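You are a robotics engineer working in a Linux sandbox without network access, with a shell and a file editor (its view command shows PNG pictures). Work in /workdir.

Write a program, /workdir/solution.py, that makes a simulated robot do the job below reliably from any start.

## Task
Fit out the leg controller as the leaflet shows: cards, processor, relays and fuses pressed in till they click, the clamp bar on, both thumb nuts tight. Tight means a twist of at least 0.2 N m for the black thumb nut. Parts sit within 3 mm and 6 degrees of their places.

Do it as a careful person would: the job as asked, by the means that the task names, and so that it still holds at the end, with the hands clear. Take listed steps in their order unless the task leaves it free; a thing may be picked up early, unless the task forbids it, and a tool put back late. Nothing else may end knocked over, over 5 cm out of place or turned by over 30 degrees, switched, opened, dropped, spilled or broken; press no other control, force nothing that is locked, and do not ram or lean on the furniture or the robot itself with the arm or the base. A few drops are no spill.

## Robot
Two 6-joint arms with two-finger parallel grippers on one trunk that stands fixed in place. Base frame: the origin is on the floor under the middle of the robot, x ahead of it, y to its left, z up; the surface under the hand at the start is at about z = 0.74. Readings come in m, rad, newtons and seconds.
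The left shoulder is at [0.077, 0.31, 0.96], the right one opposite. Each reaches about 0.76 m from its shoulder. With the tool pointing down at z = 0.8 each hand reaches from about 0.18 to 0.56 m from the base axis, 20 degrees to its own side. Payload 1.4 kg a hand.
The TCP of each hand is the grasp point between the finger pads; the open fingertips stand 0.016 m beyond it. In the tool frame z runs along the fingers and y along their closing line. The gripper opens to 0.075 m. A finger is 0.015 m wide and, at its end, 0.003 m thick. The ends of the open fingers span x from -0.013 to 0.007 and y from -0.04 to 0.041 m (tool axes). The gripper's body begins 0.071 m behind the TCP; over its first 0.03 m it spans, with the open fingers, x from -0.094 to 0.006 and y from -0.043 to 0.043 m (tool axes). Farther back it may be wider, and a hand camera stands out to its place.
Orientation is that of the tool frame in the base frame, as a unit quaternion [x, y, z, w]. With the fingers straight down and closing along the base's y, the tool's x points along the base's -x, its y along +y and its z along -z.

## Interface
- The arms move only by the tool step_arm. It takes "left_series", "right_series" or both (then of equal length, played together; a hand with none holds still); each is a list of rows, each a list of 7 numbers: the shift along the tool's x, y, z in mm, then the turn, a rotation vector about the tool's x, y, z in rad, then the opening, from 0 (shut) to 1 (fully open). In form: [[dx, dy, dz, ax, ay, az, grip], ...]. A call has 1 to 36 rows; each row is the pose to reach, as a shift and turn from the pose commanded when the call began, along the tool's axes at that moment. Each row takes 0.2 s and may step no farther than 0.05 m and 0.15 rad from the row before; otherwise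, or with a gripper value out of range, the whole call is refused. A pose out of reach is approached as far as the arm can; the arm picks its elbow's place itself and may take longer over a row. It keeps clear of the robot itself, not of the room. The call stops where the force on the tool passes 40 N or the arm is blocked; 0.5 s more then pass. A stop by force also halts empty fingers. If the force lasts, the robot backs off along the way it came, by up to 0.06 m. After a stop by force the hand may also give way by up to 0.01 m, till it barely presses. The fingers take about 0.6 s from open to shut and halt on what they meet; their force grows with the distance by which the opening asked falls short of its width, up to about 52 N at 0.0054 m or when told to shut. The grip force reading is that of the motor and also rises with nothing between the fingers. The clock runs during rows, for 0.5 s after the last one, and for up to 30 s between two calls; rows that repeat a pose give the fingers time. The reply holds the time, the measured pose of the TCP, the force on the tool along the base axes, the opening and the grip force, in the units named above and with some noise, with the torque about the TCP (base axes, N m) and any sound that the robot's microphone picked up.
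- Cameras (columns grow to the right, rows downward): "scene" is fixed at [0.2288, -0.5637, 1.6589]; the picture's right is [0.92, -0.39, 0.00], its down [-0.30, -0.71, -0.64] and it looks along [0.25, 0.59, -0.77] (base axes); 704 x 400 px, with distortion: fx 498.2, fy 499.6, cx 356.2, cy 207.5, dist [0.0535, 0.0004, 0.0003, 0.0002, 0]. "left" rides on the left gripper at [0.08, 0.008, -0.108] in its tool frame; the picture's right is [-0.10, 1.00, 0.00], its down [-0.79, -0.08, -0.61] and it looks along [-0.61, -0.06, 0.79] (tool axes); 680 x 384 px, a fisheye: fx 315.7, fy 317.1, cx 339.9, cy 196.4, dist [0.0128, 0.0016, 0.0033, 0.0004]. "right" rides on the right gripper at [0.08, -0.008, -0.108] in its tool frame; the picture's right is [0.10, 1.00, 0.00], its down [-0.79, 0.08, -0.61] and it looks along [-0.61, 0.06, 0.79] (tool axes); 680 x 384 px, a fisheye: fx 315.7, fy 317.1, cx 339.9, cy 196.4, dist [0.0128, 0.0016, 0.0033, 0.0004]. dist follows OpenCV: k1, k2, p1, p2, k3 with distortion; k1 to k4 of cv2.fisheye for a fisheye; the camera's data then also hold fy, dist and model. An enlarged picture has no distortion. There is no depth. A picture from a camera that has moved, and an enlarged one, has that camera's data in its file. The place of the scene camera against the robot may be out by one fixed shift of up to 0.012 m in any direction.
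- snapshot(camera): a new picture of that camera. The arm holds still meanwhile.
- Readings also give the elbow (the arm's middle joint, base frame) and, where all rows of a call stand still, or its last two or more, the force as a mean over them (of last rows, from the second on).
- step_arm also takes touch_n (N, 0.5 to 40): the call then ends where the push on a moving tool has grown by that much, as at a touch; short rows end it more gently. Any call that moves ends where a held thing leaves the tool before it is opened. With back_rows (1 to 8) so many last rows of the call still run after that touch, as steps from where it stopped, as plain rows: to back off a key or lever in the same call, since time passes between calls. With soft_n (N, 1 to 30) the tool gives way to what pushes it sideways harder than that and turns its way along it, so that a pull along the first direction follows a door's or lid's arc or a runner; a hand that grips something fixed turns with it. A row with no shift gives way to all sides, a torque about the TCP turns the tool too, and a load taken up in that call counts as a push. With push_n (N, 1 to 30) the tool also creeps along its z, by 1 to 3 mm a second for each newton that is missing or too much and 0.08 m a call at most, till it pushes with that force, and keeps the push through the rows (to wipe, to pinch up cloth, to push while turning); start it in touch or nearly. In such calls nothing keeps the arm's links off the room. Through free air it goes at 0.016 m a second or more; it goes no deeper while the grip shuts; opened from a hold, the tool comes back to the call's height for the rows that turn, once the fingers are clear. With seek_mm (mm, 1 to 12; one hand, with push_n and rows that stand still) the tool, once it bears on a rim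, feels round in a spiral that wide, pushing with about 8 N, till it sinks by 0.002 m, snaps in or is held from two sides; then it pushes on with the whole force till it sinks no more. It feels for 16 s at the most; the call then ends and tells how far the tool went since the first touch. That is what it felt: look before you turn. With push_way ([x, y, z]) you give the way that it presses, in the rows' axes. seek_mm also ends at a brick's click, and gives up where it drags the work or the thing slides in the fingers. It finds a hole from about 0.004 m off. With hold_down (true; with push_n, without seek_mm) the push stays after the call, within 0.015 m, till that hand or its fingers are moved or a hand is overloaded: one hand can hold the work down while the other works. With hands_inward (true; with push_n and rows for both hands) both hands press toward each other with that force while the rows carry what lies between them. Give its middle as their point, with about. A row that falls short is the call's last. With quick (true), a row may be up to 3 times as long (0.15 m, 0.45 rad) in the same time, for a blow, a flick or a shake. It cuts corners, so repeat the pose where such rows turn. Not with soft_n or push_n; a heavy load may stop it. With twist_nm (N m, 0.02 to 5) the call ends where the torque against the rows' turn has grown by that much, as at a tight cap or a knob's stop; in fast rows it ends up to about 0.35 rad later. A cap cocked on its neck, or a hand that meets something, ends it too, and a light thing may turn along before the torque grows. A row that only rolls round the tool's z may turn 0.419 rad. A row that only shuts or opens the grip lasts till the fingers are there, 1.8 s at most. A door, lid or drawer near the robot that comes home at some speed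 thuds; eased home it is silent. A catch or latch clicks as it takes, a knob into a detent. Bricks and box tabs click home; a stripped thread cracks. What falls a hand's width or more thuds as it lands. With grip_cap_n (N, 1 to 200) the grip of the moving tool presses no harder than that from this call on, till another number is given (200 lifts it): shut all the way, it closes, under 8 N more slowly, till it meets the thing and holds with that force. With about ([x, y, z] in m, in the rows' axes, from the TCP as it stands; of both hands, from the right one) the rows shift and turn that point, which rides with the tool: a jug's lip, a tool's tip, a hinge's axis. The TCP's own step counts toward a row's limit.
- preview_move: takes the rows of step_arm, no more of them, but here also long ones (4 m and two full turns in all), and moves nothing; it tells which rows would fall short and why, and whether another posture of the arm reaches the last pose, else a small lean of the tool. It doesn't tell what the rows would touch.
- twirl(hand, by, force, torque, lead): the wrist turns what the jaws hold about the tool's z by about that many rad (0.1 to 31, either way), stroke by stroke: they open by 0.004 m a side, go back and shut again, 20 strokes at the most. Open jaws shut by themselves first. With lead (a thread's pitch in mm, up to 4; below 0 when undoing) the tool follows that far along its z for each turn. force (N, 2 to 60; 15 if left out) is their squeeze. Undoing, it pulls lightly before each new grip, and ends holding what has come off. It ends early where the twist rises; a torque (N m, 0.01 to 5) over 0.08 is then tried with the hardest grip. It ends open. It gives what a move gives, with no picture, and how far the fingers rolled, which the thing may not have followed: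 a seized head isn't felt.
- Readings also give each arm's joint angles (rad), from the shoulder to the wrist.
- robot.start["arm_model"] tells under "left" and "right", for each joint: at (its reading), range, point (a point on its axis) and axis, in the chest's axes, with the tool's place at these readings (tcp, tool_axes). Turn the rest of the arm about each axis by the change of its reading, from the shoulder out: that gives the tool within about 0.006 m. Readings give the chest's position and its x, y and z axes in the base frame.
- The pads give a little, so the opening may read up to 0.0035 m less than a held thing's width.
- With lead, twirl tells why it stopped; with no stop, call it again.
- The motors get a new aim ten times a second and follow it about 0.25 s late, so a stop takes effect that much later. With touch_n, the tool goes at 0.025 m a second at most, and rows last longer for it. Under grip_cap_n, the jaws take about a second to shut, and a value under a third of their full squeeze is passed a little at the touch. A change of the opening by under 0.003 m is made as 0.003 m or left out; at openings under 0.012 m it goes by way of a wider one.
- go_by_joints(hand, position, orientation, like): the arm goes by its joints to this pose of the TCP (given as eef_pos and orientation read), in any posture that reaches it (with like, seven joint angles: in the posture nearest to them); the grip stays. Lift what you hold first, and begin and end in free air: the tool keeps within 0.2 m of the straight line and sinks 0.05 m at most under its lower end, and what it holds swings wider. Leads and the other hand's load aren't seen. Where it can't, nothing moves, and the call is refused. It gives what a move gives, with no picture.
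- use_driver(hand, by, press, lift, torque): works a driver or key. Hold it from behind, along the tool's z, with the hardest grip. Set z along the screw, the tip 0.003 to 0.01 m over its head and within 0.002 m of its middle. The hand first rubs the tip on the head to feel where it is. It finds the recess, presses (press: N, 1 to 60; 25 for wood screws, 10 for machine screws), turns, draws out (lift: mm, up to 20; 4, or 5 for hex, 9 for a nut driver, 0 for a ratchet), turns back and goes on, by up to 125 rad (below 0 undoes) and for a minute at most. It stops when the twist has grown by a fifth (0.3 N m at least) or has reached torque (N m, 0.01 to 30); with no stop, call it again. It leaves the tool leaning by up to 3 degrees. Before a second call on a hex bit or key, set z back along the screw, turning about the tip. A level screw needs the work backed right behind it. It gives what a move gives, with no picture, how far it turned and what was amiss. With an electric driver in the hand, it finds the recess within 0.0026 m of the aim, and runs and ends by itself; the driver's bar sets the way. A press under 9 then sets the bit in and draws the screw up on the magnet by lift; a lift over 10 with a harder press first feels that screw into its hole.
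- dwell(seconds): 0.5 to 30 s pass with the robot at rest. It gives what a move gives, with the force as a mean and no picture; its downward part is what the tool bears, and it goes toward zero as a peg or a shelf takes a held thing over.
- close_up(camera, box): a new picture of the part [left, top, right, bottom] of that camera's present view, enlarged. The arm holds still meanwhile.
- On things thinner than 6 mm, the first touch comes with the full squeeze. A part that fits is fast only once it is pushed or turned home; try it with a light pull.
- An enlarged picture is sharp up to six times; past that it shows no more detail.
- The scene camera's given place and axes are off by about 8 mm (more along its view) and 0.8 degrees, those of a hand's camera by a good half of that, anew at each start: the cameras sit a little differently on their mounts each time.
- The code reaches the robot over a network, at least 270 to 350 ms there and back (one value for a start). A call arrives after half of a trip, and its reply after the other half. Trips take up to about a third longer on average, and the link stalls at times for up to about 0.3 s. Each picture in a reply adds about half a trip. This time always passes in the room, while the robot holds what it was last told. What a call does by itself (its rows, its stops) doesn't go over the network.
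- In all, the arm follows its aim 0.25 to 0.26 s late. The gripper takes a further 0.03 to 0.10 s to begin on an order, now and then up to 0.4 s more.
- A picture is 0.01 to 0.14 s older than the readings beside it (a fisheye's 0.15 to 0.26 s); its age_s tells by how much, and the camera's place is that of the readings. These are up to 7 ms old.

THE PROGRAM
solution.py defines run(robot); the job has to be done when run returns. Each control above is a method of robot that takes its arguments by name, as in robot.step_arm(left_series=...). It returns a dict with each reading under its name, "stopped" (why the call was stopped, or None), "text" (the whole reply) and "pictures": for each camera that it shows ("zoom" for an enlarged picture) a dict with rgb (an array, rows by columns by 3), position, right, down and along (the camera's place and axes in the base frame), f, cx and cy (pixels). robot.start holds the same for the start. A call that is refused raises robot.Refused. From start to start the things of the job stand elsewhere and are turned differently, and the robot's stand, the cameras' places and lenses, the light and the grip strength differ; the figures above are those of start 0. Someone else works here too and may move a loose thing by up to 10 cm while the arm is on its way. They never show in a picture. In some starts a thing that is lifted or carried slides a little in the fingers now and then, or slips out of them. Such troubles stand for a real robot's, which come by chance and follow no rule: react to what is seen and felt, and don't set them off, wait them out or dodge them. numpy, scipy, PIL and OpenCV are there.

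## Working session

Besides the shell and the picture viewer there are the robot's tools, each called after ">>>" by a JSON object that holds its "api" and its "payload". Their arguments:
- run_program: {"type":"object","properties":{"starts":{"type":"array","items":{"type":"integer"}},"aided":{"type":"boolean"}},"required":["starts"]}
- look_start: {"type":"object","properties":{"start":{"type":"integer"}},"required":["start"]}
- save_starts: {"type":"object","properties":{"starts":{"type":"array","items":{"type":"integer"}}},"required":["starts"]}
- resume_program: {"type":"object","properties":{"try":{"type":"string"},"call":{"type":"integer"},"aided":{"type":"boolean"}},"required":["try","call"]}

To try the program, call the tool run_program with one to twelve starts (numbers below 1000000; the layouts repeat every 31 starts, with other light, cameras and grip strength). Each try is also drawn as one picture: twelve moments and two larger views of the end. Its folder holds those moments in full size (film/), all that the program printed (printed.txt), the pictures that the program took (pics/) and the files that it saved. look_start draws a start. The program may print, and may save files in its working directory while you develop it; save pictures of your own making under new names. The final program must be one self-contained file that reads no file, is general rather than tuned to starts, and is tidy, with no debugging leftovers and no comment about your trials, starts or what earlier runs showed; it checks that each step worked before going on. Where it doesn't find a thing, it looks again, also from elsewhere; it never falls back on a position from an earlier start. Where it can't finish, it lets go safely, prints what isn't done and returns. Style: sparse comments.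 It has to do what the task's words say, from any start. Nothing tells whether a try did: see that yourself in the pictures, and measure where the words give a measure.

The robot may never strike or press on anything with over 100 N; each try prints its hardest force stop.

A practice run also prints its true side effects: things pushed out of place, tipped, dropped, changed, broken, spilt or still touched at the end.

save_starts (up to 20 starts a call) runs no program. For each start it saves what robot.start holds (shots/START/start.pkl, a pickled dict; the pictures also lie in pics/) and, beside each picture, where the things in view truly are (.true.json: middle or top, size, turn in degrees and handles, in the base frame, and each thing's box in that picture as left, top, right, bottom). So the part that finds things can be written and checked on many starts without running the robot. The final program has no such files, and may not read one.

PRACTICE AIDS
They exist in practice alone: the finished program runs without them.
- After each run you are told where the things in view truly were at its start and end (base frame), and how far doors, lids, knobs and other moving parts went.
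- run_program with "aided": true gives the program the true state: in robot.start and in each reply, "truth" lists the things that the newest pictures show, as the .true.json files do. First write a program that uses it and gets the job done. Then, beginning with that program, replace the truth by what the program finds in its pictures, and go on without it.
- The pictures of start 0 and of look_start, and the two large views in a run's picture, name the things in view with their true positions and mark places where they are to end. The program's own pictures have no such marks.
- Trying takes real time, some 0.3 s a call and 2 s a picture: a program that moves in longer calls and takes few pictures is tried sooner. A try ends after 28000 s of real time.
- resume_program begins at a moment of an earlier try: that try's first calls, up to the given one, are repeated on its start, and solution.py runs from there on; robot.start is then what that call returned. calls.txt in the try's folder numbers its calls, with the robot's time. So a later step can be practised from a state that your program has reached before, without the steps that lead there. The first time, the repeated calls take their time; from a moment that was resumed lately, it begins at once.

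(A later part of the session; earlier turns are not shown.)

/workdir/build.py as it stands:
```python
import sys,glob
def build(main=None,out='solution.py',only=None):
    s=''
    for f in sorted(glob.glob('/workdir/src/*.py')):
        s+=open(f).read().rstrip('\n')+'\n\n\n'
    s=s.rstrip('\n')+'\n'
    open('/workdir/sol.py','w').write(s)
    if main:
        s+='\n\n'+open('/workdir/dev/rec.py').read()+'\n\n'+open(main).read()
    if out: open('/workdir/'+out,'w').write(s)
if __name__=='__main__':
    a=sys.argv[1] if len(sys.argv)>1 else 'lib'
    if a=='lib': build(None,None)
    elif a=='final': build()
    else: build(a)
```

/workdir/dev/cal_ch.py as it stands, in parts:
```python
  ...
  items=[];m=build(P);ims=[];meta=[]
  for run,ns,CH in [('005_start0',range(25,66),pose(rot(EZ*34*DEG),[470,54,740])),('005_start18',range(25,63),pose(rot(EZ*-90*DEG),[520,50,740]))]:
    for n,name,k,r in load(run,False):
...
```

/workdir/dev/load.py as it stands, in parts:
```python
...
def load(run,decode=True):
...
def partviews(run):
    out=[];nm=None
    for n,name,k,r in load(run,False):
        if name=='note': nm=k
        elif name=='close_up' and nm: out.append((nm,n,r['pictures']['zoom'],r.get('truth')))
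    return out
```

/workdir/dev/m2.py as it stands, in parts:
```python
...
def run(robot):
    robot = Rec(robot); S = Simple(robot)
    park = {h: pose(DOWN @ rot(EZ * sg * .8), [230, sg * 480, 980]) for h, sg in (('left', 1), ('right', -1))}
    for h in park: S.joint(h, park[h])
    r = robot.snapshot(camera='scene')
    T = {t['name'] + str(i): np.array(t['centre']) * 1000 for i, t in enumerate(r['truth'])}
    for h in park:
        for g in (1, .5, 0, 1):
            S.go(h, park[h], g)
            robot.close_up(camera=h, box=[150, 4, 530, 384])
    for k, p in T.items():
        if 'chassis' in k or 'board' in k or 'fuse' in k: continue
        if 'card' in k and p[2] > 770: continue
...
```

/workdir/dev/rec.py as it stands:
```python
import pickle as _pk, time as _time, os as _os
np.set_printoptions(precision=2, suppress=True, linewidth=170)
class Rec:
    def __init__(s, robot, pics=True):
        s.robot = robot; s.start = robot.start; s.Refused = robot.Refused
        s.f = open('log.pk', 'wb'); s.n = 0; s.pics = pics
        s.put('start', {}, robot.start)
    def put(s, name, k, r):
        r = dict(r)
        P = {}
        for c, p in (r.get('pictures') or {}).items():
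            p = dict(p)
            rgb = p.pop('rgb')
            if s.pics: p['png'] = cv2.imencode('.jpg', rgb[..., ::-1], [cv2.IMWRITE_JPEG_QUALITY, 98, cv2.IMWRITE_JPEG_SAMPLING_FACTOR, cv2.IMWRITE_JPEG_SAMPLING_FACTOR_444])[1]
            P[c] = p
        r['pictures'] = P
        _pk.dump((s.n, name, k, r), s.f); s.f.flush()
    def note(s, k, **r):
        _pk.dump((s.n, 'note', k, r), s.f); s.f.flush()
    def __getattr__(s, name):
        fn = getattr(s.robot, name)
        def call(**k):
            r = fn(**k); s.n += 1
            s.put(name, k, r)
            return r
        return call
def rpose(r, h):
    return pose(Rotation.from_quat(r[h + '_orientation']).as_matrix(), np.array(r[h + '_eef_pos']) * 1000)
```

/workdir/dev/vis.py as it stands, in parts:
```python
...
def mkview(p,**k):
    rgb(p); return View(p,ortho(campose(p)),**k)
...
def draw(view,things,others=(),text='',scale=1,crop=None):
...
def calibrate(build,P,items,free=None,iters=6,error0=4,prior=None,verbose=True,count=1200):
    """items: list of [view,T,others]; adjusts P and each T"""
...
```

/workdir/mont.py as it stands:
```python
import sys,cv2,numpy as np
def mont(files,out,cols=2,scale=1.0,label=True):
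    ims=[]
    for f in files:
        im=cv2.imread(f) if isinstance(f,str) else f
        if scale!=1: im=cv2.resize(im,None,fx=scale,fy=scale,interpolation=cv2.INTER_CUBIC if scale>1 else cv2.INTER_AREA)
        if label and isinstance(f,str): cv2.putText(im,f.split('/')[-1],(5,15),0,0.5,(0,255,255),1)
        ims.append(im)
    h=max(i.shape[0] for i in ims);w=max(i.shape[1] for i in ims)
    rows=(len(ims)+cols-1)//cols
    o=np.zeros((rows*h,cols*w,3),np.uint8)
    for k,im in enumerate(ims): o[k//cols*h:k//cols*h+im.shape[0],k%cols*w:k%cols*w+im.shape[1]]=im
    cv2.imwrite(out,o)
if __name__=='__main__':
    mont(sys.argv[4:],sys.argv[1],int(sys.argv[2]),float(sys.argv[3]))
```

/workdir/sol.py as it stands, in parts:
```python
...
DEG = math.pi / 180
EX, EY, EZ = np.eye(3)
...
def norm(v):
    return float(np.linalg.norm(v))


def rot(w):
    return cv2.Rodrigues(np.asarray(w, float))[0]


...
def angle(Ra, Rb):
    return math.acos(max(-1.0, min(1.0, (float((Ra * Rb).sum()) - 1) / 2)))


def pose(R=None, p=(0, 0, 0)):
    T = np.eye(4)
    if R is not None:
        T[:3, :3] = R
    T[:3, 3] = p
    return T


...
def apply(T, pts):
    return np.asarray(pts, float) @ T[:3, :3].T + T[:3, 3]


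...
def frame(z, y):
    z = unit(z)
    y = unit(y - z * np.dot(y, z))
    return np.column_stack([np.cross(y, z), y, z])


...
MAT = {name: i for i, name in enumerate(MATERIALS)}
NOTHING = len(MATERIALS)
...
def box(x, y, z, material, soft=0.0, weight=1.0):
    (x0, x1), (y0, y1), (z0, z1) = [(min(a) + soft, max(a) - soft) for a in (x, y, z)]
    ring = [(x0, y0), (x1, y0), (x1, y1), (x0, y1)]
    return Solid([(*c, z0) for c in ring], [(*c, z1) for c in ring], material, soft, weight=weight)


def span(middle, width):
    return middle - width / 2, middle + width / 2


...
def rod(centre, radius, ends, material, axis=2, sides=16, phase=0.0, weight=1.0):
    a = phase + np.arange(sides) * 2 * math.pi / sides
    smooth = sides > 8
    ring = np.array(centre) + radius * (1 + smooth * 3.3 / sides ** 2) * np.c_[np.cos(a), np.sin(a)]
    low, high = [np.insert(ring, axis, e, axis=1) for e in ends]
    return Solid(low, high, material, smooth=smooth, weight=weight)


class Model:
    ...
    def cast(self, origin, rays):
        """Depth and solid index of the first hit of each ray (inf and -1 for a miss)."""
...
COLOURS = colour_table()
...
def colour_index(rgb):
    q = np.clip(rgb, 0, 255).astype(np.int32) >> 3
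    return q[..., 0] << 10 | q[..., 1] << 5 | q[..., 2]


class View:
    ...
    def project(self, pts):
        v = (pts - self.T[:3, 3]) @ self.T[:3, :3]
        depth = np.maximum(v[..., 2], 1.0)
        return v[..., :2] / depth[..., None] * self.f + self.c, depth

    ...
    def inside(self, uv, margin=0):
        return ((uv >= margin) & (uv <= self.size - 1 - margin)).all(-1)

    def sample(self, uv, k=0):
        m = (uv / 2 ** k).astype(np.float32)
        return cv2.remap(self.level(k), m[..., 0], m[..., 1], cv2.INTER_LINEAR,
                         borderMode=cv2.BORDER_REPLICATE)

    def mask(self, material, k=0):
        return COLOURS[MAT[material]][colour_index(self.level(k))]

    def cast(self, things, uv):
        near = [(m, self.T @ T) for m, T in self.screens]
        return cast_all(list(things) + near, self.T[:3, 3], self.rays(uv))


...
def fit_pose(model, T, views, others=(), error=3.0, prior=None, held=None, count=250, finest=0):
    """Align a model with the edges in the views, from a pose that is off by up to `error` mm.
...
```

View /workdir/tmp/a.png

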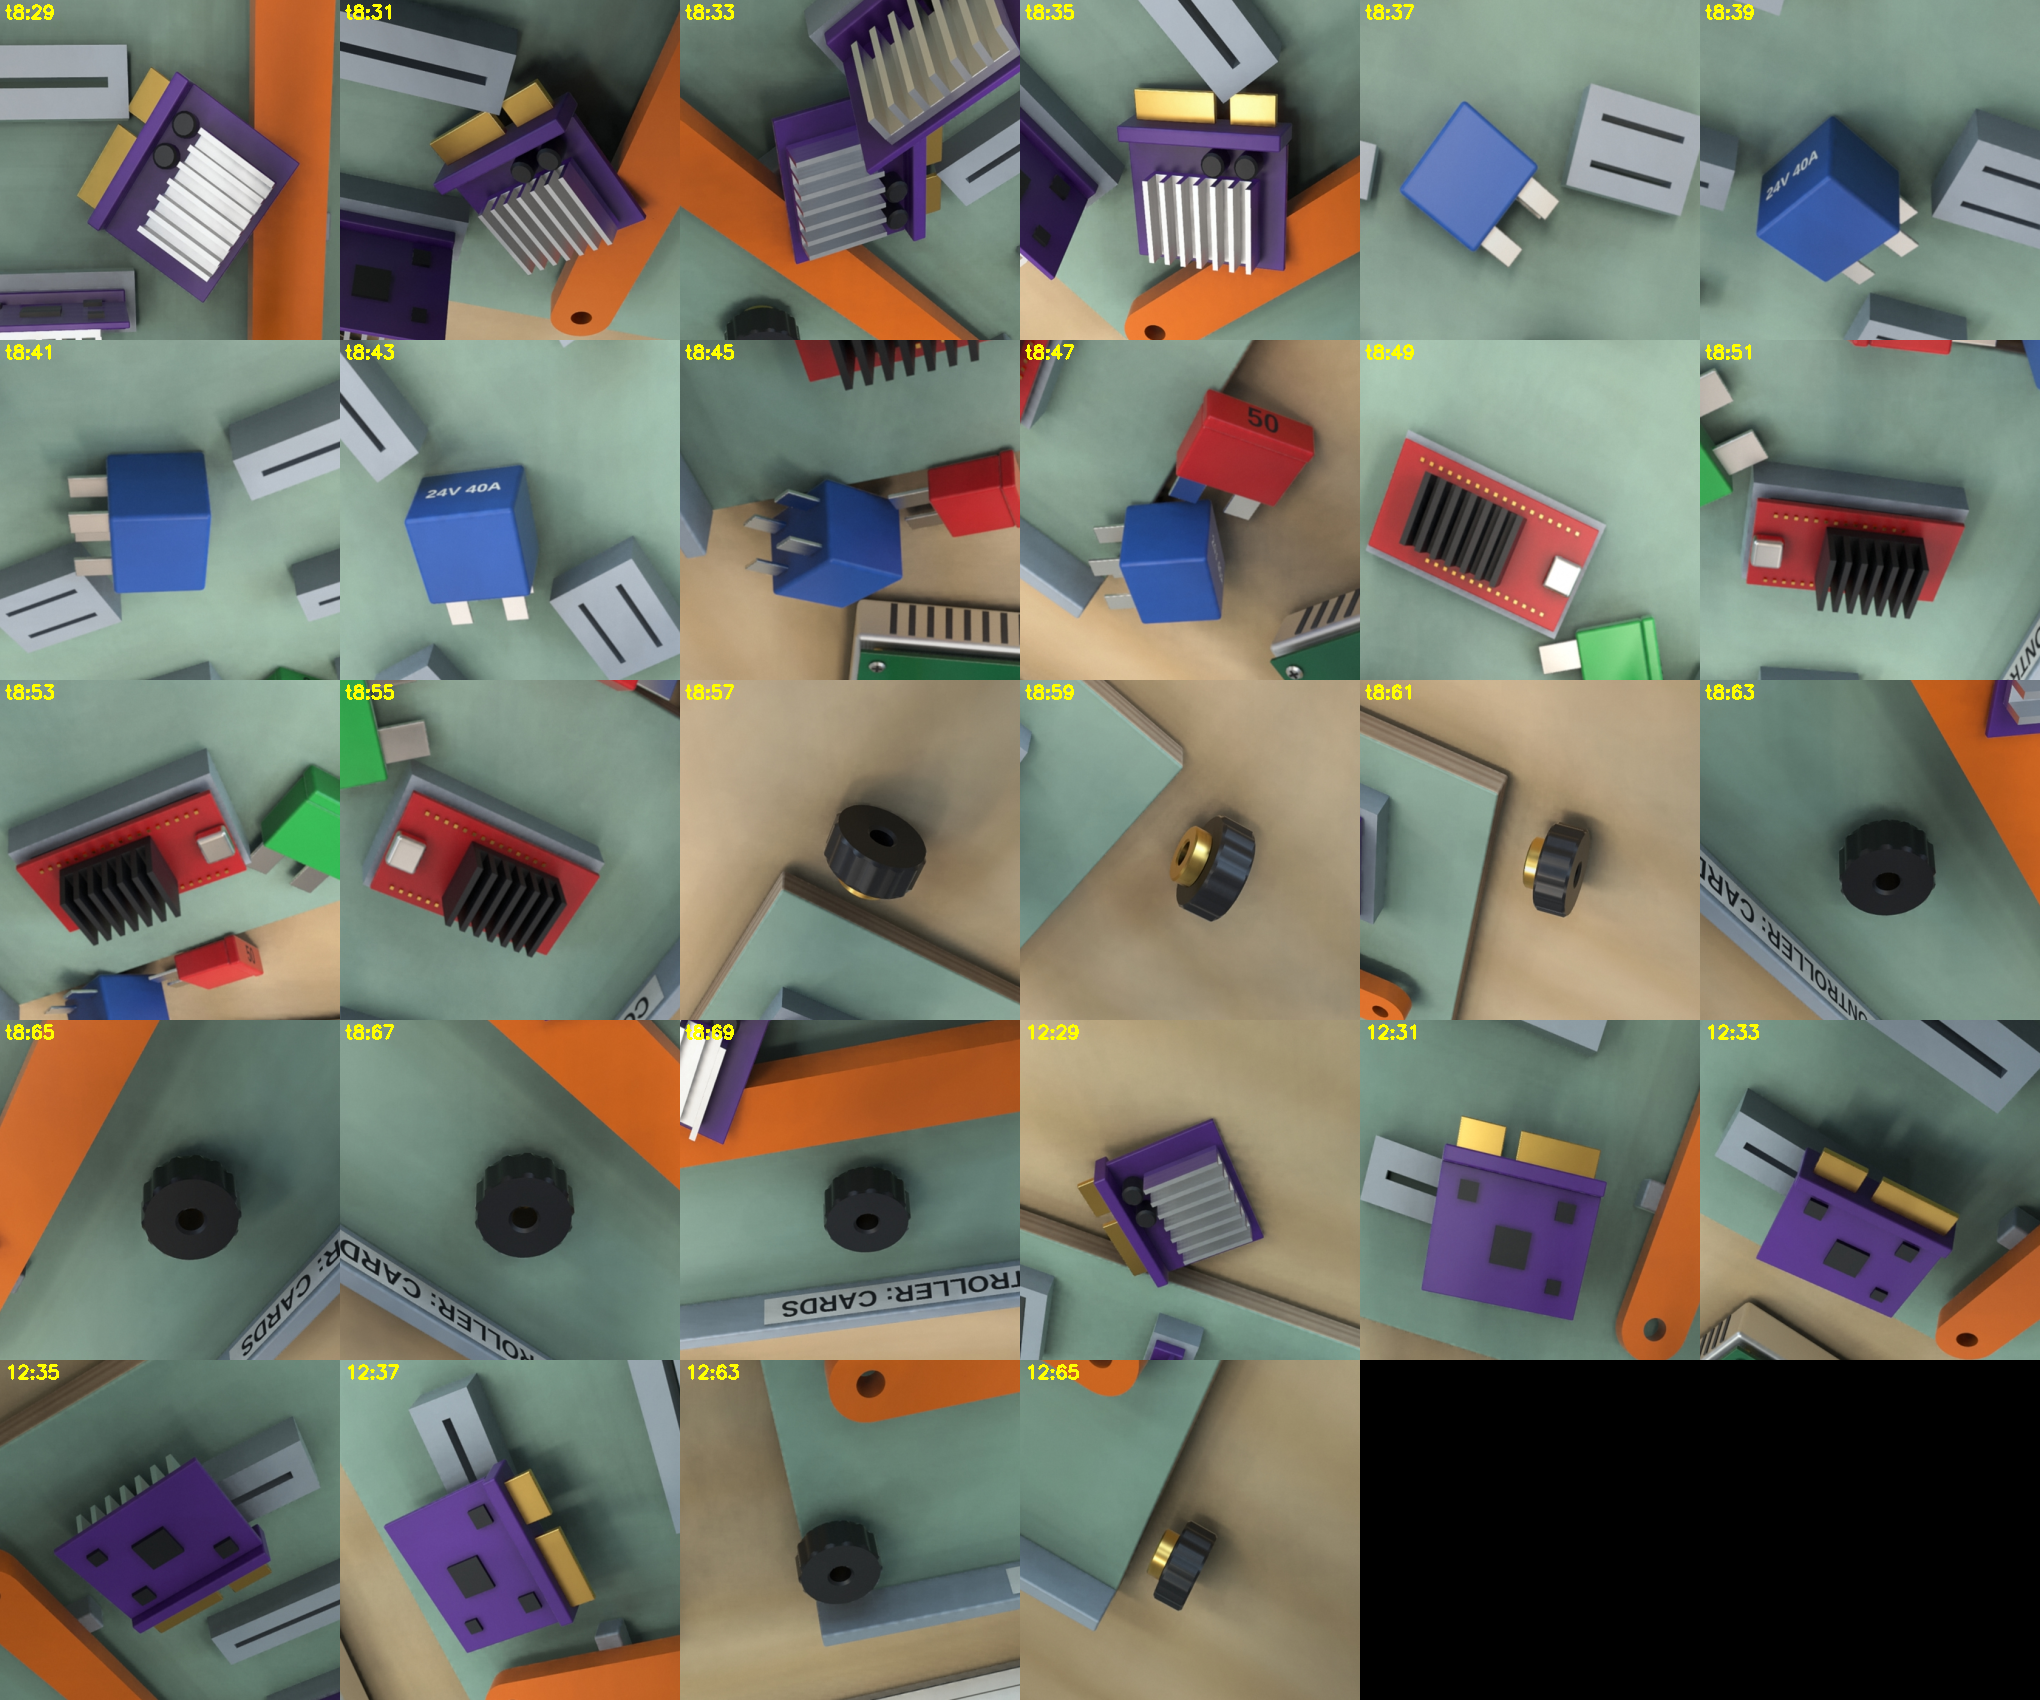

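```bash
cd /workdir; cat > src/35_search.py <<'E'
# ---------------------------------------------------------------- recognising a part

GRID, CELL, STAND_OFF = 36, 2.1, 260.0
_templates = {}


def templates(model, colours):
    """The model's colour masks, and rings round them, as seen from all sides."""
    if model not in _templates:
        g = (np.arange(GRID) - (GRID - 1) / 2) * model.radius / 32 * CELL / STAND_OFF
        rays = np.c_[np.tile(g, GRID), np.repeat(g, GRID), np.ones(GRID * GRID)]
        frames, masks, rings, middles = [], [], [], []
        for i in range(260):
            z, a = 1 - (2 * i + 1) / 260, i * 2.399963
            R = frame([math.sqrt(1 - z * z) * math.cos(a), math.sqrt(1 - z * z) * math.sin(a), z],
                      np.array([0.31, 0.95, 0.02]))
            solid = model.cast(model.centre - STAND_OFF * R[:, 2], rays @ R.T)[1]
            seen = np.where(solid < 0, NOTHING, model.material[solid]).reshape(GRID, GRID)
            layers = [np.float32(seen == MAT[c]) for c in colours]
            whole = cv2.dilate(np.float32(seen != NOTHING), np.ones((7, 7), np.uint8))
            frames.append(R)
            masks.append([cv2.GaussianBlur(m, (3, 3), 0.6).ravel() for m in layers])
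            rings.append(cv2.GaussianBlur(whole - layers[0], (3, 3), 0.6).ravel())
            middles.append(layers[0].sum())
        _templates[model] = np.array(frames), np.array(masks), np.array(rings), np.array(middles)
    return _templates[model]


def guesses(model, colours, view, point, others=(), reach=6.0, keep=10):
    """Rough poses near `point` whose coloured areas best match the picture."""
    frames, masks, rings, areas = templates(model, colours)
    cell = model.radius / 32 * CELL
    eye = view.T[:3, 3]
    far = norm(point - eye)
    R = frame(point - eye, view.T[:3, 1])
    size = int(GRID * 1.42 + 2 * reach / cell) + 2
    g = (np.arange(2 * size) - (2 * size - 1) / 2) * cell / 2
    spots = point + g[None, :, None] * R[:, 0] + g[:, None, None] * R[:, 1]
    uv = view.project(spots)[0]
    level = int(np.clip(math.log2(max(cell / 2 * view.f / far, 1)), 0, 3))
    index = colour_index(view.sample(uv, level))
    open_ = view.inside(uv)
    layers = [cv2.resize(COLOURS[MAT[c]][index] * open_, (size, size), interpolation=cv2.INTER_AREA)
              for c in colours]
    depth = view.cast(others, uv[::2, ::2].reshape(-1, 2))[0].reshape(size, size)
    hidden = (depth < view.project(point)[1] - 4) | ~open_[::2, ::2]
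    stack = np.dstack(layers + [np.maximum(layers[0], np.float32(1 - 0.7 * hidden))])
    steps = np.arange(-round(reach / 3), round(reach / 3) + 1) * 3.0
    placings = [(a, x, y) for a in np.arange(24) * 15 * DEG for x in steps for y in steps
                if math.hypot(x, y) <= reach + 1]
    patches = []
    for a, x, y in placings:
        A = np.array([[math.cos(a), -math.sin(a)], [math.sin(a), math.cos(a)]])
        at = (size - 1) / 2 + np.array([x, y]) / cell - A @ np.full(2, (GRID - 1) / 2)
        patches.append(cv2.warpAffine(stack, np.c_[A, at], (GRID, GRID),
                                      flags=cv2.INTER_LINEAR | cv2.WARP_INVERSE_MAP))
    patches = np.ascontiguousarray(np.array(patches).reshape(len(placings), GRID * GRID, -1).transpose(2, 1, 0))
    hit = masks[:, 0] @ patches[0]
    total = masks[:, 0] @ patches[-1] + rings @ patches[0] + 0.05 * areas.max()
    for k in range(1, len(colours)):
        hit += 0.5 * masks[:, k] @ patches[k]
        total += 0.5 * masks[:, k] @ patches[-1]
    score = hit / total
    out = []
    for flat in np.argsort(-score, axis=None)[:1500]:
        i, j = divmod(flat, len(placings))
        a, x, y = placings[j]
        centre = point + x * R[:, 0] + y * R[:, 1]
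        Q = R @ rot(EZ * a) @ frames[i].T
        if all(angle(Q, T[:3, :3]) > 28 * DEG or norm(apply(T, model.centre) - centre) > 10 for T in out):
            out.append(pose(Q, centre - Q @ model.centre))
            if len(out) == keep:
                break
    return out


def overlap(model, T, colour, view, others=()):
    """How well the model's coloured area covers that colour in the picture, and that area in mm^2."""
    centre = apply(T, model.centre)
    uv, depth = view.project(centre)
    half = (model.radius + 2) * view.f / depth
    g = np.linspace(-half, half, 40)
    spots = uv + np.stack(np.meshgrid(g, g), -1)
    fits = COLOURS[MAT[colour]][colour_index(view.sample(spots))]
    _, material, thing, _ = view.cast([(model, T)] + list(others), spots.reshape(-1, 2))
    material, thing, open_ = material.reshape(40, 40), thing.reshape(40, 40), view.inside(spots)
    mine = (thing == 0) & (material == MAT[colour]) & open_
    ring = cv2.dilate(np.uint8(thing == 0), np.ones((7, 7), np.uint8)) > 0
    ring &= open_ & ~mine & ((thing <= 0) | (COLOURS[MAT[colour]] @ COLOURS.T < 200)[material] | (material == NOTHING))
    area = mine.sum() * (2 * (model.radius + 2) / 39) ** 2
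    return float(fits[mine].sum() / (mine.sum() + fits[ring].sum() + 1)), area
E
sed -i 's/(COLOURS\[MAT\[colour\]\] @ COLOURS.T < 200)\[material\] | (material == NOTHING))/(material != MAT[colour]))/' src/35_search.py
cat > dev/cal_parts.py <<'E'
from dev.vis import *
import time
def G(P): return type('o',(),P)
def card(P):
    g=G(P)
    S=[box(span(0,g.t),span(0,g.w),(g.fh,g.top),'purple'),box((g.fx0,g.fx1),span(0,g.fw),(0,g.fh),'purple'),
       box(span(0,g.tt),(g.a0,g.a1),(-g.tl,0),'gold'),box(span(0,g.tt),(g.b0,g.b1),(-g.tl,0),'gold'),
       box((g.t/2,g.hb),span(g.hy,6*g.hp+g.hf),(g.hz0,g.hz1),'metal')]
    S+=[box((g.hb,g.hx),span(g.hy+g.hp*i,g.hf),(g.hz0,g.hz1),'metal') for i in range(-3,4)]
    S+=[rod((y,g.cz),g.cr,(g.t/2,g.cx),'black',axis=0,sides=12) for y in (g.c1,g.c2)]
    S+=[box((-g.kx,-g.t/2),span(y,w),span(z,w),'black') for y,z,w in [(g.k0y,g.k0z,g.k0w),(g.k1y,g.k1z,g.k1w),(g.k2y,g.k2z,g.k2w),(g.k3y,g.k3z,g.k3w)]]
    return Model(S)
def fuse(P,c='red'):
    g=G(P)
    return Model([box(span(0,g.t),span(0,g.w),(0,g.h),c,g.r),box(span(0,g.ct),span(0,g.cw),(g.c0,g.top),c,g.cr)]+[box(span(0,g.bt),span(s*g.by,g.bw),(-g.bl,0),'metal') for s in(-1,1)])
def relay(P):
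    g=G(P)
    return Model([box(span(0,g.t),span(0,g.w),(0,g.top),'blue',g.r)]+[box(span(t*g.bx,g.bt),span(s*g.by,g.bw),(-g.bl,0),'metal') for s in(-1,1) for t in(-1,1)])
def proc(P):
    g=G(P)
    S=[box(span(0,g.w),span(0,g.l),(g.z0,g.z1),'red'),box(span(-11,g.hw),(g.ha,g.hb),(0,g.z0),'black'),box(span(11,g.hw),(g.ha,g.hc),(0,g.z0),'black'),
       box(span(0,g.uw),(g.u0,g.u1),(g.z1,g.uz),'metal',.8),box(span(0,g.sw),span(g.sy,6*g.sp+g.sf),(g.z1,g.sb),'black')]
    S+=[box(span(0,g.sw),span(g.sy+g.sp*i,g.sf),(g.sb,g.sz),'black') for i in range(-3,4)]
    S+=[box(span(-11,.6),(g.ha+1,g.hb-1),(-g.pl,0),'gold',weight=.3),box(span(11,.6),(g.ha+1,g.hc-1),(-g.pl,0),'gold',weight=.3)]
    return Model(S)
def nut(P):
    g=G(P)
    return Model([rod((0,0),g.r,(g.z0,g.top),'black',sides=20),rod((0,0),g.br,(0,g.z0),'gold'),rod((0,0),g.hr,(g.top-.02,g.top+.02),'slot',sides=12)])
PP=dict(
card=(card,dict(t=1.6,w=44,top=38,fh=3,fx0=-4,fx1=7,fw=44,tt=1.4,a0=-19,a1=-7,b0=-3,b1=19,tl=8,hb=2.5,hy=0,hp=4.8,hf=1.3,hz0=13,hz1=35,hx=9,cz=8.5,cr=3,cx=7,c1=-12,c2=-3.5,kx=2,k0y=0,k0z=20,k0w=10,k1y=14,k1z=9,k1w=5,k2y=-13,k2z=10,k2w=5,k3y=-13,k3z=29,k3w=4.5),['purple','gold'],['top','w']),
fuse=(fuse,dict(t=8,w=28,h=18,r=.8,ct=9,cw=29,c0=18,top=21,cr=.8,bt=.8,by=8.2,bw=8,bl=11),['red'],['cw','top']),
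relay=(relay,dict(t=22,w=28,top=25,r=1.2,bx=6,bt=.8,by=8,bw=6.3,bl=10),['blue'],['w']),
proc=(proc,dict(w=28,l=54,z0=2.5,z1=4.1,hw=2.5,ha=-24,hb=14,hc=24,uw=8,u0=-27,u1=-19.5,uz=7.2,sw=18,sy=7,sp=3.9,sf=1.4,sb=6,sz=17,pl=6),['red','black'],['l','z0']),
nut=(nut,dict(r=12.7,z0=4,top=15,br=7,hr=3.2),['black','gold'],['top']))
if __name__=='__main__':
  kind=sys.argv[1]; build,P,cols,fixed=PP[kind]
  try: P.update(pickle.load(open(f'tmp/{kind}.pk','rb')))
  except Exception: pass
  items=[];ms={}
  for run in ['005_start0','005_start18','006_start8','006_start12']:
    tr=load(run,False)
    truth=tr[0][3]['truth'] if run<'006' else [r for n,name,k,r in tr if name=='snapshot'][0]['truth']
    for nm,n,p,_ in partviews(run):
        if kind not in nm or 'board' in nm: continue
        if kind=='fuse' and 'red' not in nm and 'green' not in nm: continue
        c=nm.split()[0]
        if c not in ms: ms[c]=build(P,c) if kind=='fuse' else build(P)
        m=ms[c]; cc=[c] if kind=='fuse' else cols
        v=mkview(p); pt=np.array(truth[int(''.join(x for x in nm if x.isdigit()))]['centre'])*1000
        uv,z=v.project(pt)
        mk=cv2.morphologyEx(np.uint8(v.mask(cc[0])>.5),cv2.MORPH_CLOSE,np.ones((15,15)))
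        N,lb,st,ce=cv2.connectedComponentsWithStats(mk)
        ok=[i for i in range(1,N) if st[i,4]>2000]
        if not ok: continue
        i=min(ok,key=lambda i:norm(ce[i]-uv)); pt=v.T[:3,3]+v.rays(st[i,:2]+st[i,2:4]/2)*z
        t=time.time(); gs=guesses(m,cc,v,pt,reach=9); t1=time.time()
        fs=[fit_pose(m,g,[v],error=5,count=200) for g in gs]; sc=[f.quality*overlap(m,f.T,cc[0],v)[0] for f in fs]
        b=int(np.argmax(sc)); f=fs[b]
        print(run,n,b,np.sort(sc)[::-1][:3],round(f.quality,2),round(t1-t,2),round(time.time()-t1,2),'tilt',round(math.acos(f.T[2,2])/DEG),'depth',round(v.project(f.centre)[1]-z))
        if kind=='fuse' and c=='green':
            v.levels=[np.ascontiguousarray(v.levels[0][...,[1,0,2]])]; v.levels[0][...,1]=np.minimum(v.levels[0][...,1],v.levels[0][...,2]);continue
        if sc[b]>float(sys.argv[2]): items.append([v,f.T,[]])
  calibrate(build,P,items,free=[k for k in P if k not in fixed],iters=10,error0=int(sys.argv[3]))
  pickle.dump(P,open(f'tmp/{kind}.pk','wb'))
  m=build(P); ims=[]
  for v,T,_ in items[::max(1,len(items)//8)][:8]:
      uv,z=v.project(apply(T,m.centre)); h=m.radius*v.f/z
      ims.append(draw(v,[(m,T)],scale=240/h,crop=[*(uv-h),*(uv+h)]))
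  mont(ims,'tmp/a.png',4)
E
python3 build.py; time python3 -m dev.cal_parts card 0.2 12
```

```text
005_start0 74 0 [0.52 0.18 0.13] 0.68 0.14 0.09 tilt 5 depth 2
005_start0 76 0 [0.34 0.19 0.17] 0.39 0.05 0.08 tilt 3 depth -3
005_start0 78 0 [0.42 0.3  0.13] 0.56 0.04 0.09 tilt 6 depth 8
005_start0 80 1 [0.3  0.24 0.11] 0.49 0.05 0.08 tilt 10 depth 4
005_start0 82 0 [0.29 0.17 0.17] 0.36 0.05 0.08 tilt 4 depth 3
005_start0 84 0 [0.45 0.45 0.12] 0.57 0.05 0.09 tilt 6 depth 7
005_start0 86 1 [0.5  0.5  0.49] 0.55 0.05 0.08 tilt 70 depth 5
005_start0 88 0 [0.53 0.36 0.17] 0.58 0.05 0.09 tilt 71 depth 2
005_start0 90 6 [0.48 0.48 0.48] 0.54 0.05 0.08 tilt 71 depth 8
005_start0 92 0 [0.46 0.46 0.46] 0.55 0.05 0.09 tilt 96 depth 6
005_start0 94 1 [0.44 0.42 0.27] 0.6 0.05 0.09 tilt 96 depth 5
005_start0 96 3 [0.43 0.43 0.41] 0.51 0.05 0.1 tilt 95 depth 3
005_start18 71 0 [0.31 0.17 0.11] 0.47 0.05 0.09 tilt 6 depth -1
005_start18 73 0 [0.28 0.2  0.18] 0.32 0.05 0.1 tilt 3 depth 2
005_start18 75 0 [0.48 0.17 0.13] 0.6 0.05 0.1 tilt 3 depth 3
005_start18 77 0 [0.23 0.21 0.12] 0.43 0.06 0.09 tilt 3 depth 26
005_start18 79 0 [0.29 0.15 0.14] 0.36 0.05 0.1 tilt 1 depth -2
005_start18 81 0 [0.45 0.12 0.12] 0.58 0.05 0.1 tilt 3 depth 3
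005_start18 83 0 [0.52 0.14 0.11] 0.7 0.06 0.09 tilt 3 depth 2
005_start18 85 0 [0.3  0.17 0.15] 0.35 0.05 0.1 tilt 1 depth 0
005_start18 87 0 [0.47 0.17 0.12] 0.59 0.06 0.09 tilt 3 depth 2
005_start18 89 3 [0.43 0.43 0.43] 0.51 0.06 0.09 tilt 90 depth 4
005_start18 91 2 [0.37 0.36 0.36] 0.48 0.05 0.09 tilt 92 depth -2
005_start18 93 5 [0.45 0.44 0.44] 0.55 0.05 0.1 tilt 91 depth 5
006_start8 29 3 [0.52 0.51 0.5 ] 0.61 0.05 0.09 tilt 74 depth -1
006_start8 31 2 [0.39 0.38 0.36] 0.54 0.05 0.1 tilt 76 depth -1
006_start8 33 6 [0.07 0.06 0.06] 0.16 0.06 0.09 tilt 113 depth -5
006_start8 35 4 [0.33 0.33 0.32] 0.44 0.06 0.1 tilt 74 depth -2
006_start12 29 6 [0.44 0.44 0.44] 0.56 0.05 0.1 tilt 103 depth 5
006_start12 31 2 [0.55 0.55 0.54] 0.61 0.05 0.09 tilt 83 depth 5
006_start12 33 0 [0.45 0.27 0.23] 0.5 0.05 0.1 tilt 89 depth 5
006_start12 35 0 [0.44 0.43 0.18] 0.48 0.05 0.09 tilt 90 depth 2
006_start12 37 0 [0.39 0.38 0.34] 0.45 0.05 0.09 tilt 91 depth 5
0 [0.48 0.65] 2.0148186830563493
1 [0.49 0.44] 0.8020844746459622
2 [0.47 0.31] 0.3081069207461375
3 [0.46 0.29] 0.050781639590693234
4 [0.46 0.29] 0.05834246675314523
5 [0.46 0.29] 0.12077426160741928
6 [0.46 0.28] 0.1112035724042413
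7 [0.46 0.29] 0.07745270246865961
8 [0.46 0.28] 0.12009720041997335
9 [0.46 0.29] 0.10520760037733987
t=1.54, fh=3.82, fx0=-3.93, fx1=6.93, fw=43.94, tt=1.59, a0=-18.96, a1=-7.12, b0=-2.87, b1=18.99, tl=7.55, hb=3.13, hy=0.05, hp=4.78, hf=1.50, hz0=12.95, hz1=36.05, hx=9.05, cz=8.40, cr=3.10, cx=6.71, c1=-12.99, c2=-4.00, kx=2.05, k0y=0.02, k0z=21.99, k0w=10.08, k1y=13.08, k1z=9.91, k1w=5.06, k2y=-14.03, k2z=9.93, k2w=5.06, k3y=-13.16, k3z=27.48?, k3w=3.75
real	0m11.598s
user	0m18.905s
sys	0m0.410s
```

View /workdir/tmp/a.png

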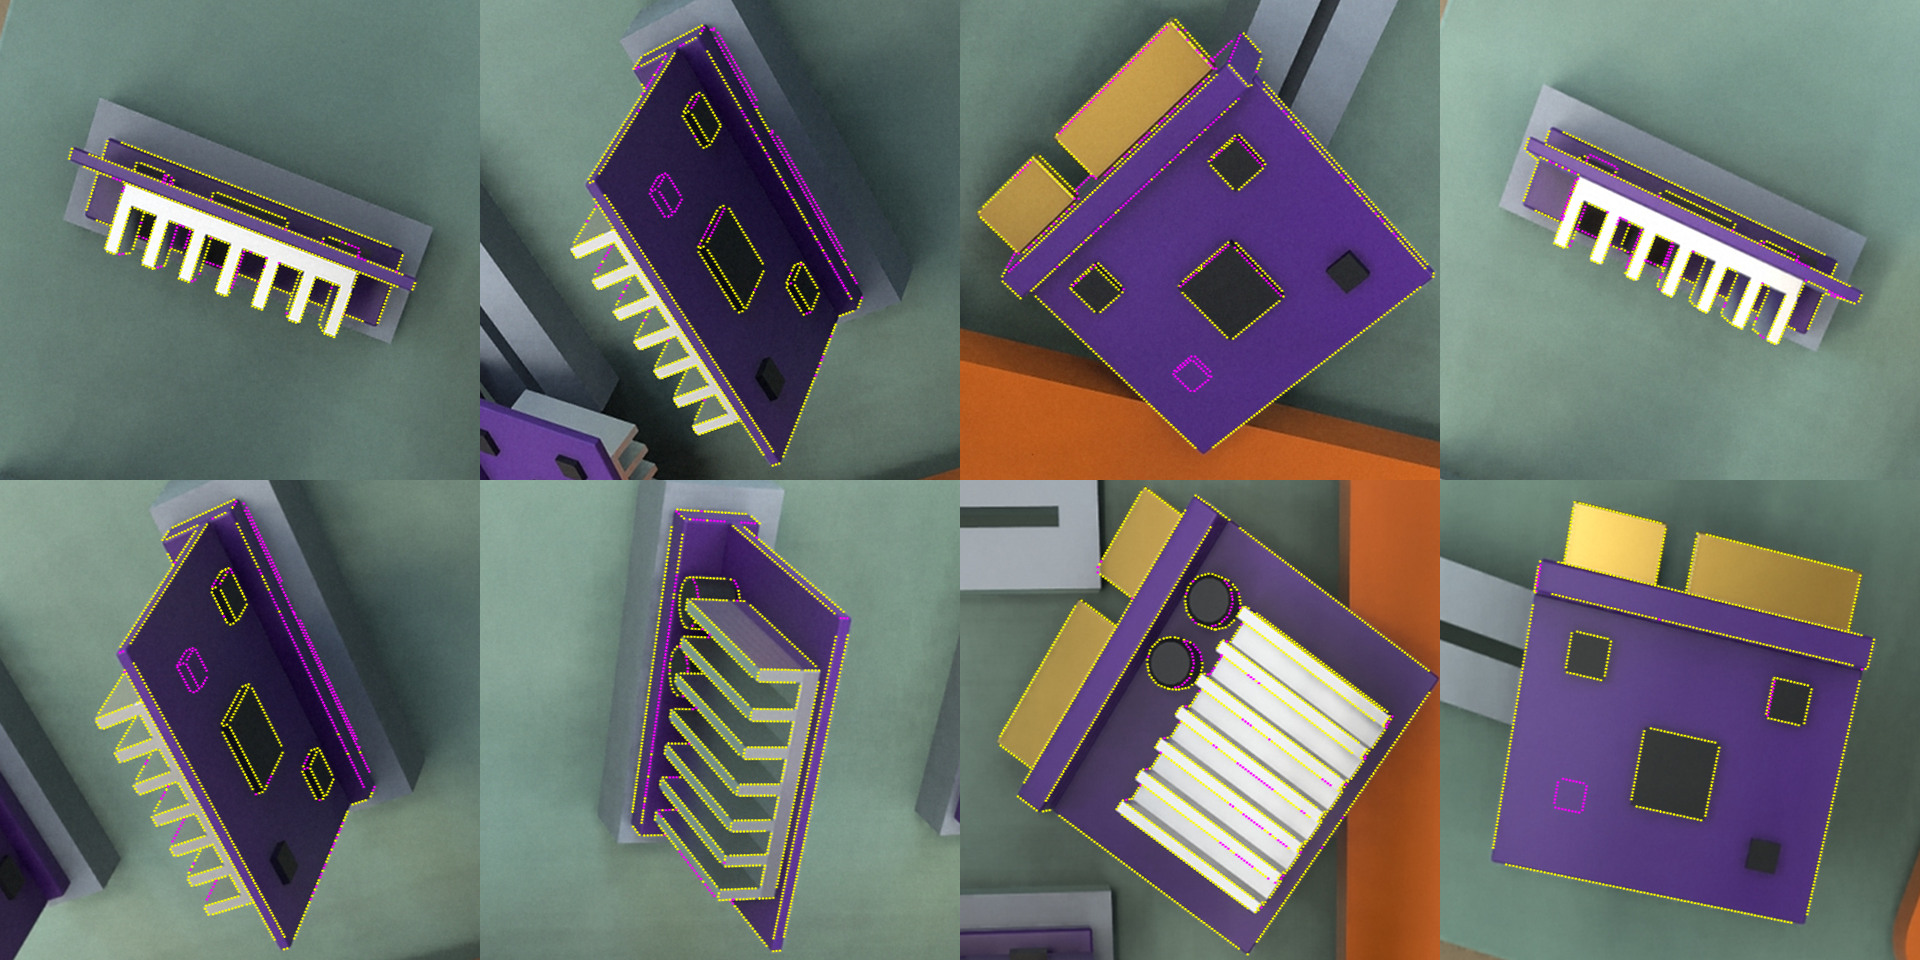

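```bash
cd /workdir; python3 -c "
import pickle
P=pickle.load(open('tmp/card.pk','rb'));P.update(k3y=14,k3z=31,k3w=4);pickle.dump(P,open('tmp/card.pk','wb'))"
export OMP_NUM_THREADS=1 OPENBLAS_NUM_THREADS=1
python3 -m dev.cal_parts card 0.3 7 | tail -2
for k in fuse relay proc nut; do python3 -m dev.cal_parts $k 0.15 14 >tmp/o.txt; python3 -m dev.cal_parts $k 0.2 8 > tmp/o.txt; grep start tmp/o.txt | awk '{printf "%s %s %s t%s | ", $2,$3,$4,$(NF-2)}'; echo; tail -2 tmp/o.txt; cp tmp/a.png tmp/$k.png; done; python3 mont.py tmp/a.png 2 0.55 tmp/fuse.png tmp/relay.png tmp/proc.png tmp/nut.png
```

```text
9 [0.46 0.29] 0.029191327456176107
t=1.55, fh=3.82, fx0=-3.92, fx1=6.91, fw=43.94, tt=1.58, a0=-18.96, a1=-7.12, b0=-2.88, b1=18.99, tl=7.55, hb=3.13, hy=0.05, hp=4.78, hf=1.50, hz0=12.95, hz1=36.05, hx=9.04, cz=8.41, cr=3.10, cx=6.69, c1=-12.98, c2=-4.00, kx=2.04, k0y=0.02, k0z=21.99, k0w=10.08, k1y=13.08, k1z=9.92, k1w=5.06, k2y=-14.03, k2z=9.93, k2w=5.06, k3y=14.08, k3z=30.03, k3w=4.04
100 3 [0.54 t85 | 102 7 [0.65 t97 | 104 6 [0.53 t74 | 108 9 [0.72 t82 | 110 1 [0.73 t88 | 112 4 [0.72 t35 | 101 5 [0.68 t89 | 103 3 [0.67 t89 | 105 6 [0.7 t90 | 109 6 [0.71 t20 | 111 0 [0.65 t86 | 113 1 [0.73 t85 | 
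9 [0.66 0.32] 0.10938903877783453
t=5.71?, w=28.29?, h=17.99?, r=1.13?, ct=8.62?, c0=18.13?, cr=1.58?, bt=0.40, by=8.37, bw=7.87, bl=11.76
114 2 [0.31 t91 | 116 9 [0.48 t92 | 115 6 [0.76 t4 | 117 2 [0.8 t88 | 119 7 [0.8 t88 | 121 8 [0.73 t86 | 123 3 [0.76 t88 | 125 0 [0.66 t88 | 37 0 [0.68 t87 | 39 0 [0.77 t90 | 41 1 [0.83 t92 | 43 5 [0.77 t51 | 45 3 [0.43 t109 | 47 7 [0.22 t121 | 39 4 [0.88 t89 | 41 3 [0.39 t98 | 43 0 [0.57 t91 | 45 2 [0.81 t88 | 47 3 [0.86 t84 | 49 7 [0.75 t88 | 51 0 [0.59 t89 | 53 3 [0.28 t95 | 
006_start12 51 0 [0.59 0.59 0.36] 0.65 0.04 0.08 tilt 89 depth -1
006_start12 53 3 [0.28 0.26 0.22] 0.36 0.04 0.08 tilt 95 depth 31
118 4 [0.72 t6 | 120 0 [0.35 t8 | 122 1 [0.35 t6 | 127 5 [0.38 t116 | 129 3 [0.51 t115 | 131 6 [0.31 t115 | 49 1 [0.64 t9 | 51 3 [0.28 t6 | 53 2 [0.28 t1 | 55 0 [0.27 t9 | 55 1 [0.67 t10 | 57 5 [0.27 t10 | 59 3 [0.31 t13 | 61 4 [0.32 t5 | 
9 [0.41 0.25] 0.32177235869094295
w=28.02, z1=3.98, hw=2.55, ha=-23.62, hb=13.45, hc=21.80, uw=8.56, u0=-27.01, u1=-19.72, uz=7.52, sw=18.00, sy=4.05, sp=4.07, sf=1.60, sb=6.68, sz=15.94, pl=6.90
124 7 [0.27 t139 | 126 6 [0.31 t7 | 128 3 [0.04 t15 | 130 1 [0.08 t45 | 133 9 [0.01 t137 | 135 4 [0.44 t5 | 137 8 [0.06 t65 | 57 1 [0.08 t95 | 59 4 [0.5 t89 | 61 6 [0.47 t89 | 63 9 [0.34 t2 | 65 8 [0.32 t3 | 67 2 [0.35 t2 | 69 3 [0.24 t51 | 63 7 [0.03 t85 | 65 1 [0.01 t111 | 
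9 [0.35 0.4 ] 0.005517481421021011
r=12.83, z0=5.05, br=7.41, hr=3.39Traceback (most recent call last):
  File "<frozen runpy>", line 203, in _run_module_as_main
  File "<frozen runpy>", line 88, in _run_code
  File "/workdir/dev/cal_parts.py", line 63, in <module>
    calibrate(build,P,items,free=[k for k in P if k not in fixed],iters=10,error0=int(sys.argv[3]))
    ~~~~~~~~~^^^^^^^^^^^^^^^^^^^^^^^^^^^^^^^^^^^^^^^^^^^^^^^^^^^^^^^^^^^^^^^^^^^^^^^^^^^^^^^^^^^^^^
  File "/workdir/dev/vis.py", line 35, in calibrate
    o=Outline(it_[0],m,it_[1],it_[2],count); o.search(it_[1],0,reach); os.append(o)
                                             ~~~~~~~~^^^^^^^^^^^^^^^^
  File "/workdir/sol.py", line 401, in search
    c = sum(self.view.sample(line + across * a, k) for a in (-1.2, 0, 1.2)) / 3
        ~~~^^^^^^^^^^^^^^^^^^^^^^^^^^^^^^^^^^^^^^^^^^^^^^^^^^^^^^^^^^^^^^^^
  File "/workdir/sol.py", line 401, in <genexpr>
    c = sum(self.view.sample(line + across * a, k) for a in (-1.2, 0, 1.2)) / 3
            ~~~~~~~~~~~~~~~~^^^^^^^^^^^^^^^^^^^^^^
  File "/workdir/sol.py", line 339, in sample
    return cv2.remap(self.level(k), m[..., 0], m[..., 1], cv2.INTER_LINEAR,
           ~~~~~~~~~^^^^^^^^^^^^^^^^^^^^^^^^^^^^^^^^^^^^^^^^^^^^^^^^^^^^^^^
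                     borderMode=cv2.BORDER_REPLICATE)
                     ^^^^^^^^^^^^^^^^^^^^^^^^^^^^^^^^
cv2.error: OpenCV(4.12.0) /io/opencv/modules/imgproc/src/imgwarp.cpp:1703: error: (-215:Assertion failed) !_map1.empty() in function 'remap'

Traceback (most recent call last):
  File "/workdir/dev/cal_parts.py", line 63, in <module>
    calibrate(build,P,items,free=[k for k in P if k not in fixed],iters=10,error0=int(sys.argv[3]))
    ~~~~~~~~~^^^^^^^^^^^^^^^^^^^^^^^^^^^^^^^^^^^^^^^^^^^^^^^^^^^^^^^^^^^^^^^^^^^^^^^^^^^^^^^^^^^^^^
  File "/workdir/dev/vis.py", line 35, in calibrate
    o=Outline(it_[0],m,it_[1],it_[2],count); o.search(it_[1],0,reach); os.append(o)
                                             ~~~~~~~~^^^^^^^^^^^^^^^^
  File "/workdir/sol.py", line 401, in search
    c = sum(self.view.sample(line + across * a, k) for a in (-1.2, 0, 1.2)) / 3
        ~~~^^^^^^^^^^^^^^^^^^^^^^^^^^^^^^^^^^^^^^^^^^^^^^^^^^^^^^^^^^^^^^^^
  File "/workdir/sol.py", line 401, in <genexpr>
    c = sum(self.view.sample(line + across * a, k) for a in (-1.2, 0, 1.2)) / 3
            ~~~~~~~~~~~~~~~~^^^^^^^^^^^^^^^^^^^^^^
  File "/workdir/sol.py", line 339, in sample
    return cv2.remap(self.level(k), m[..., 0], m[..., 1], cv2.INTER_LINEAR,
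           ~~~~~~~~~^^^^^^^^^^^^^^^^^^^^^^^^^^^^^^^^^^^^^^^^^^^^^^^^^^^^^^^
cv2.error: OpenCV(4.12.0) /io/opencv/modules/imgproc/src/imgwarp.cpp:1703: error: (-215:Assertion failed) !_map1.empty() in function 'remap'
```

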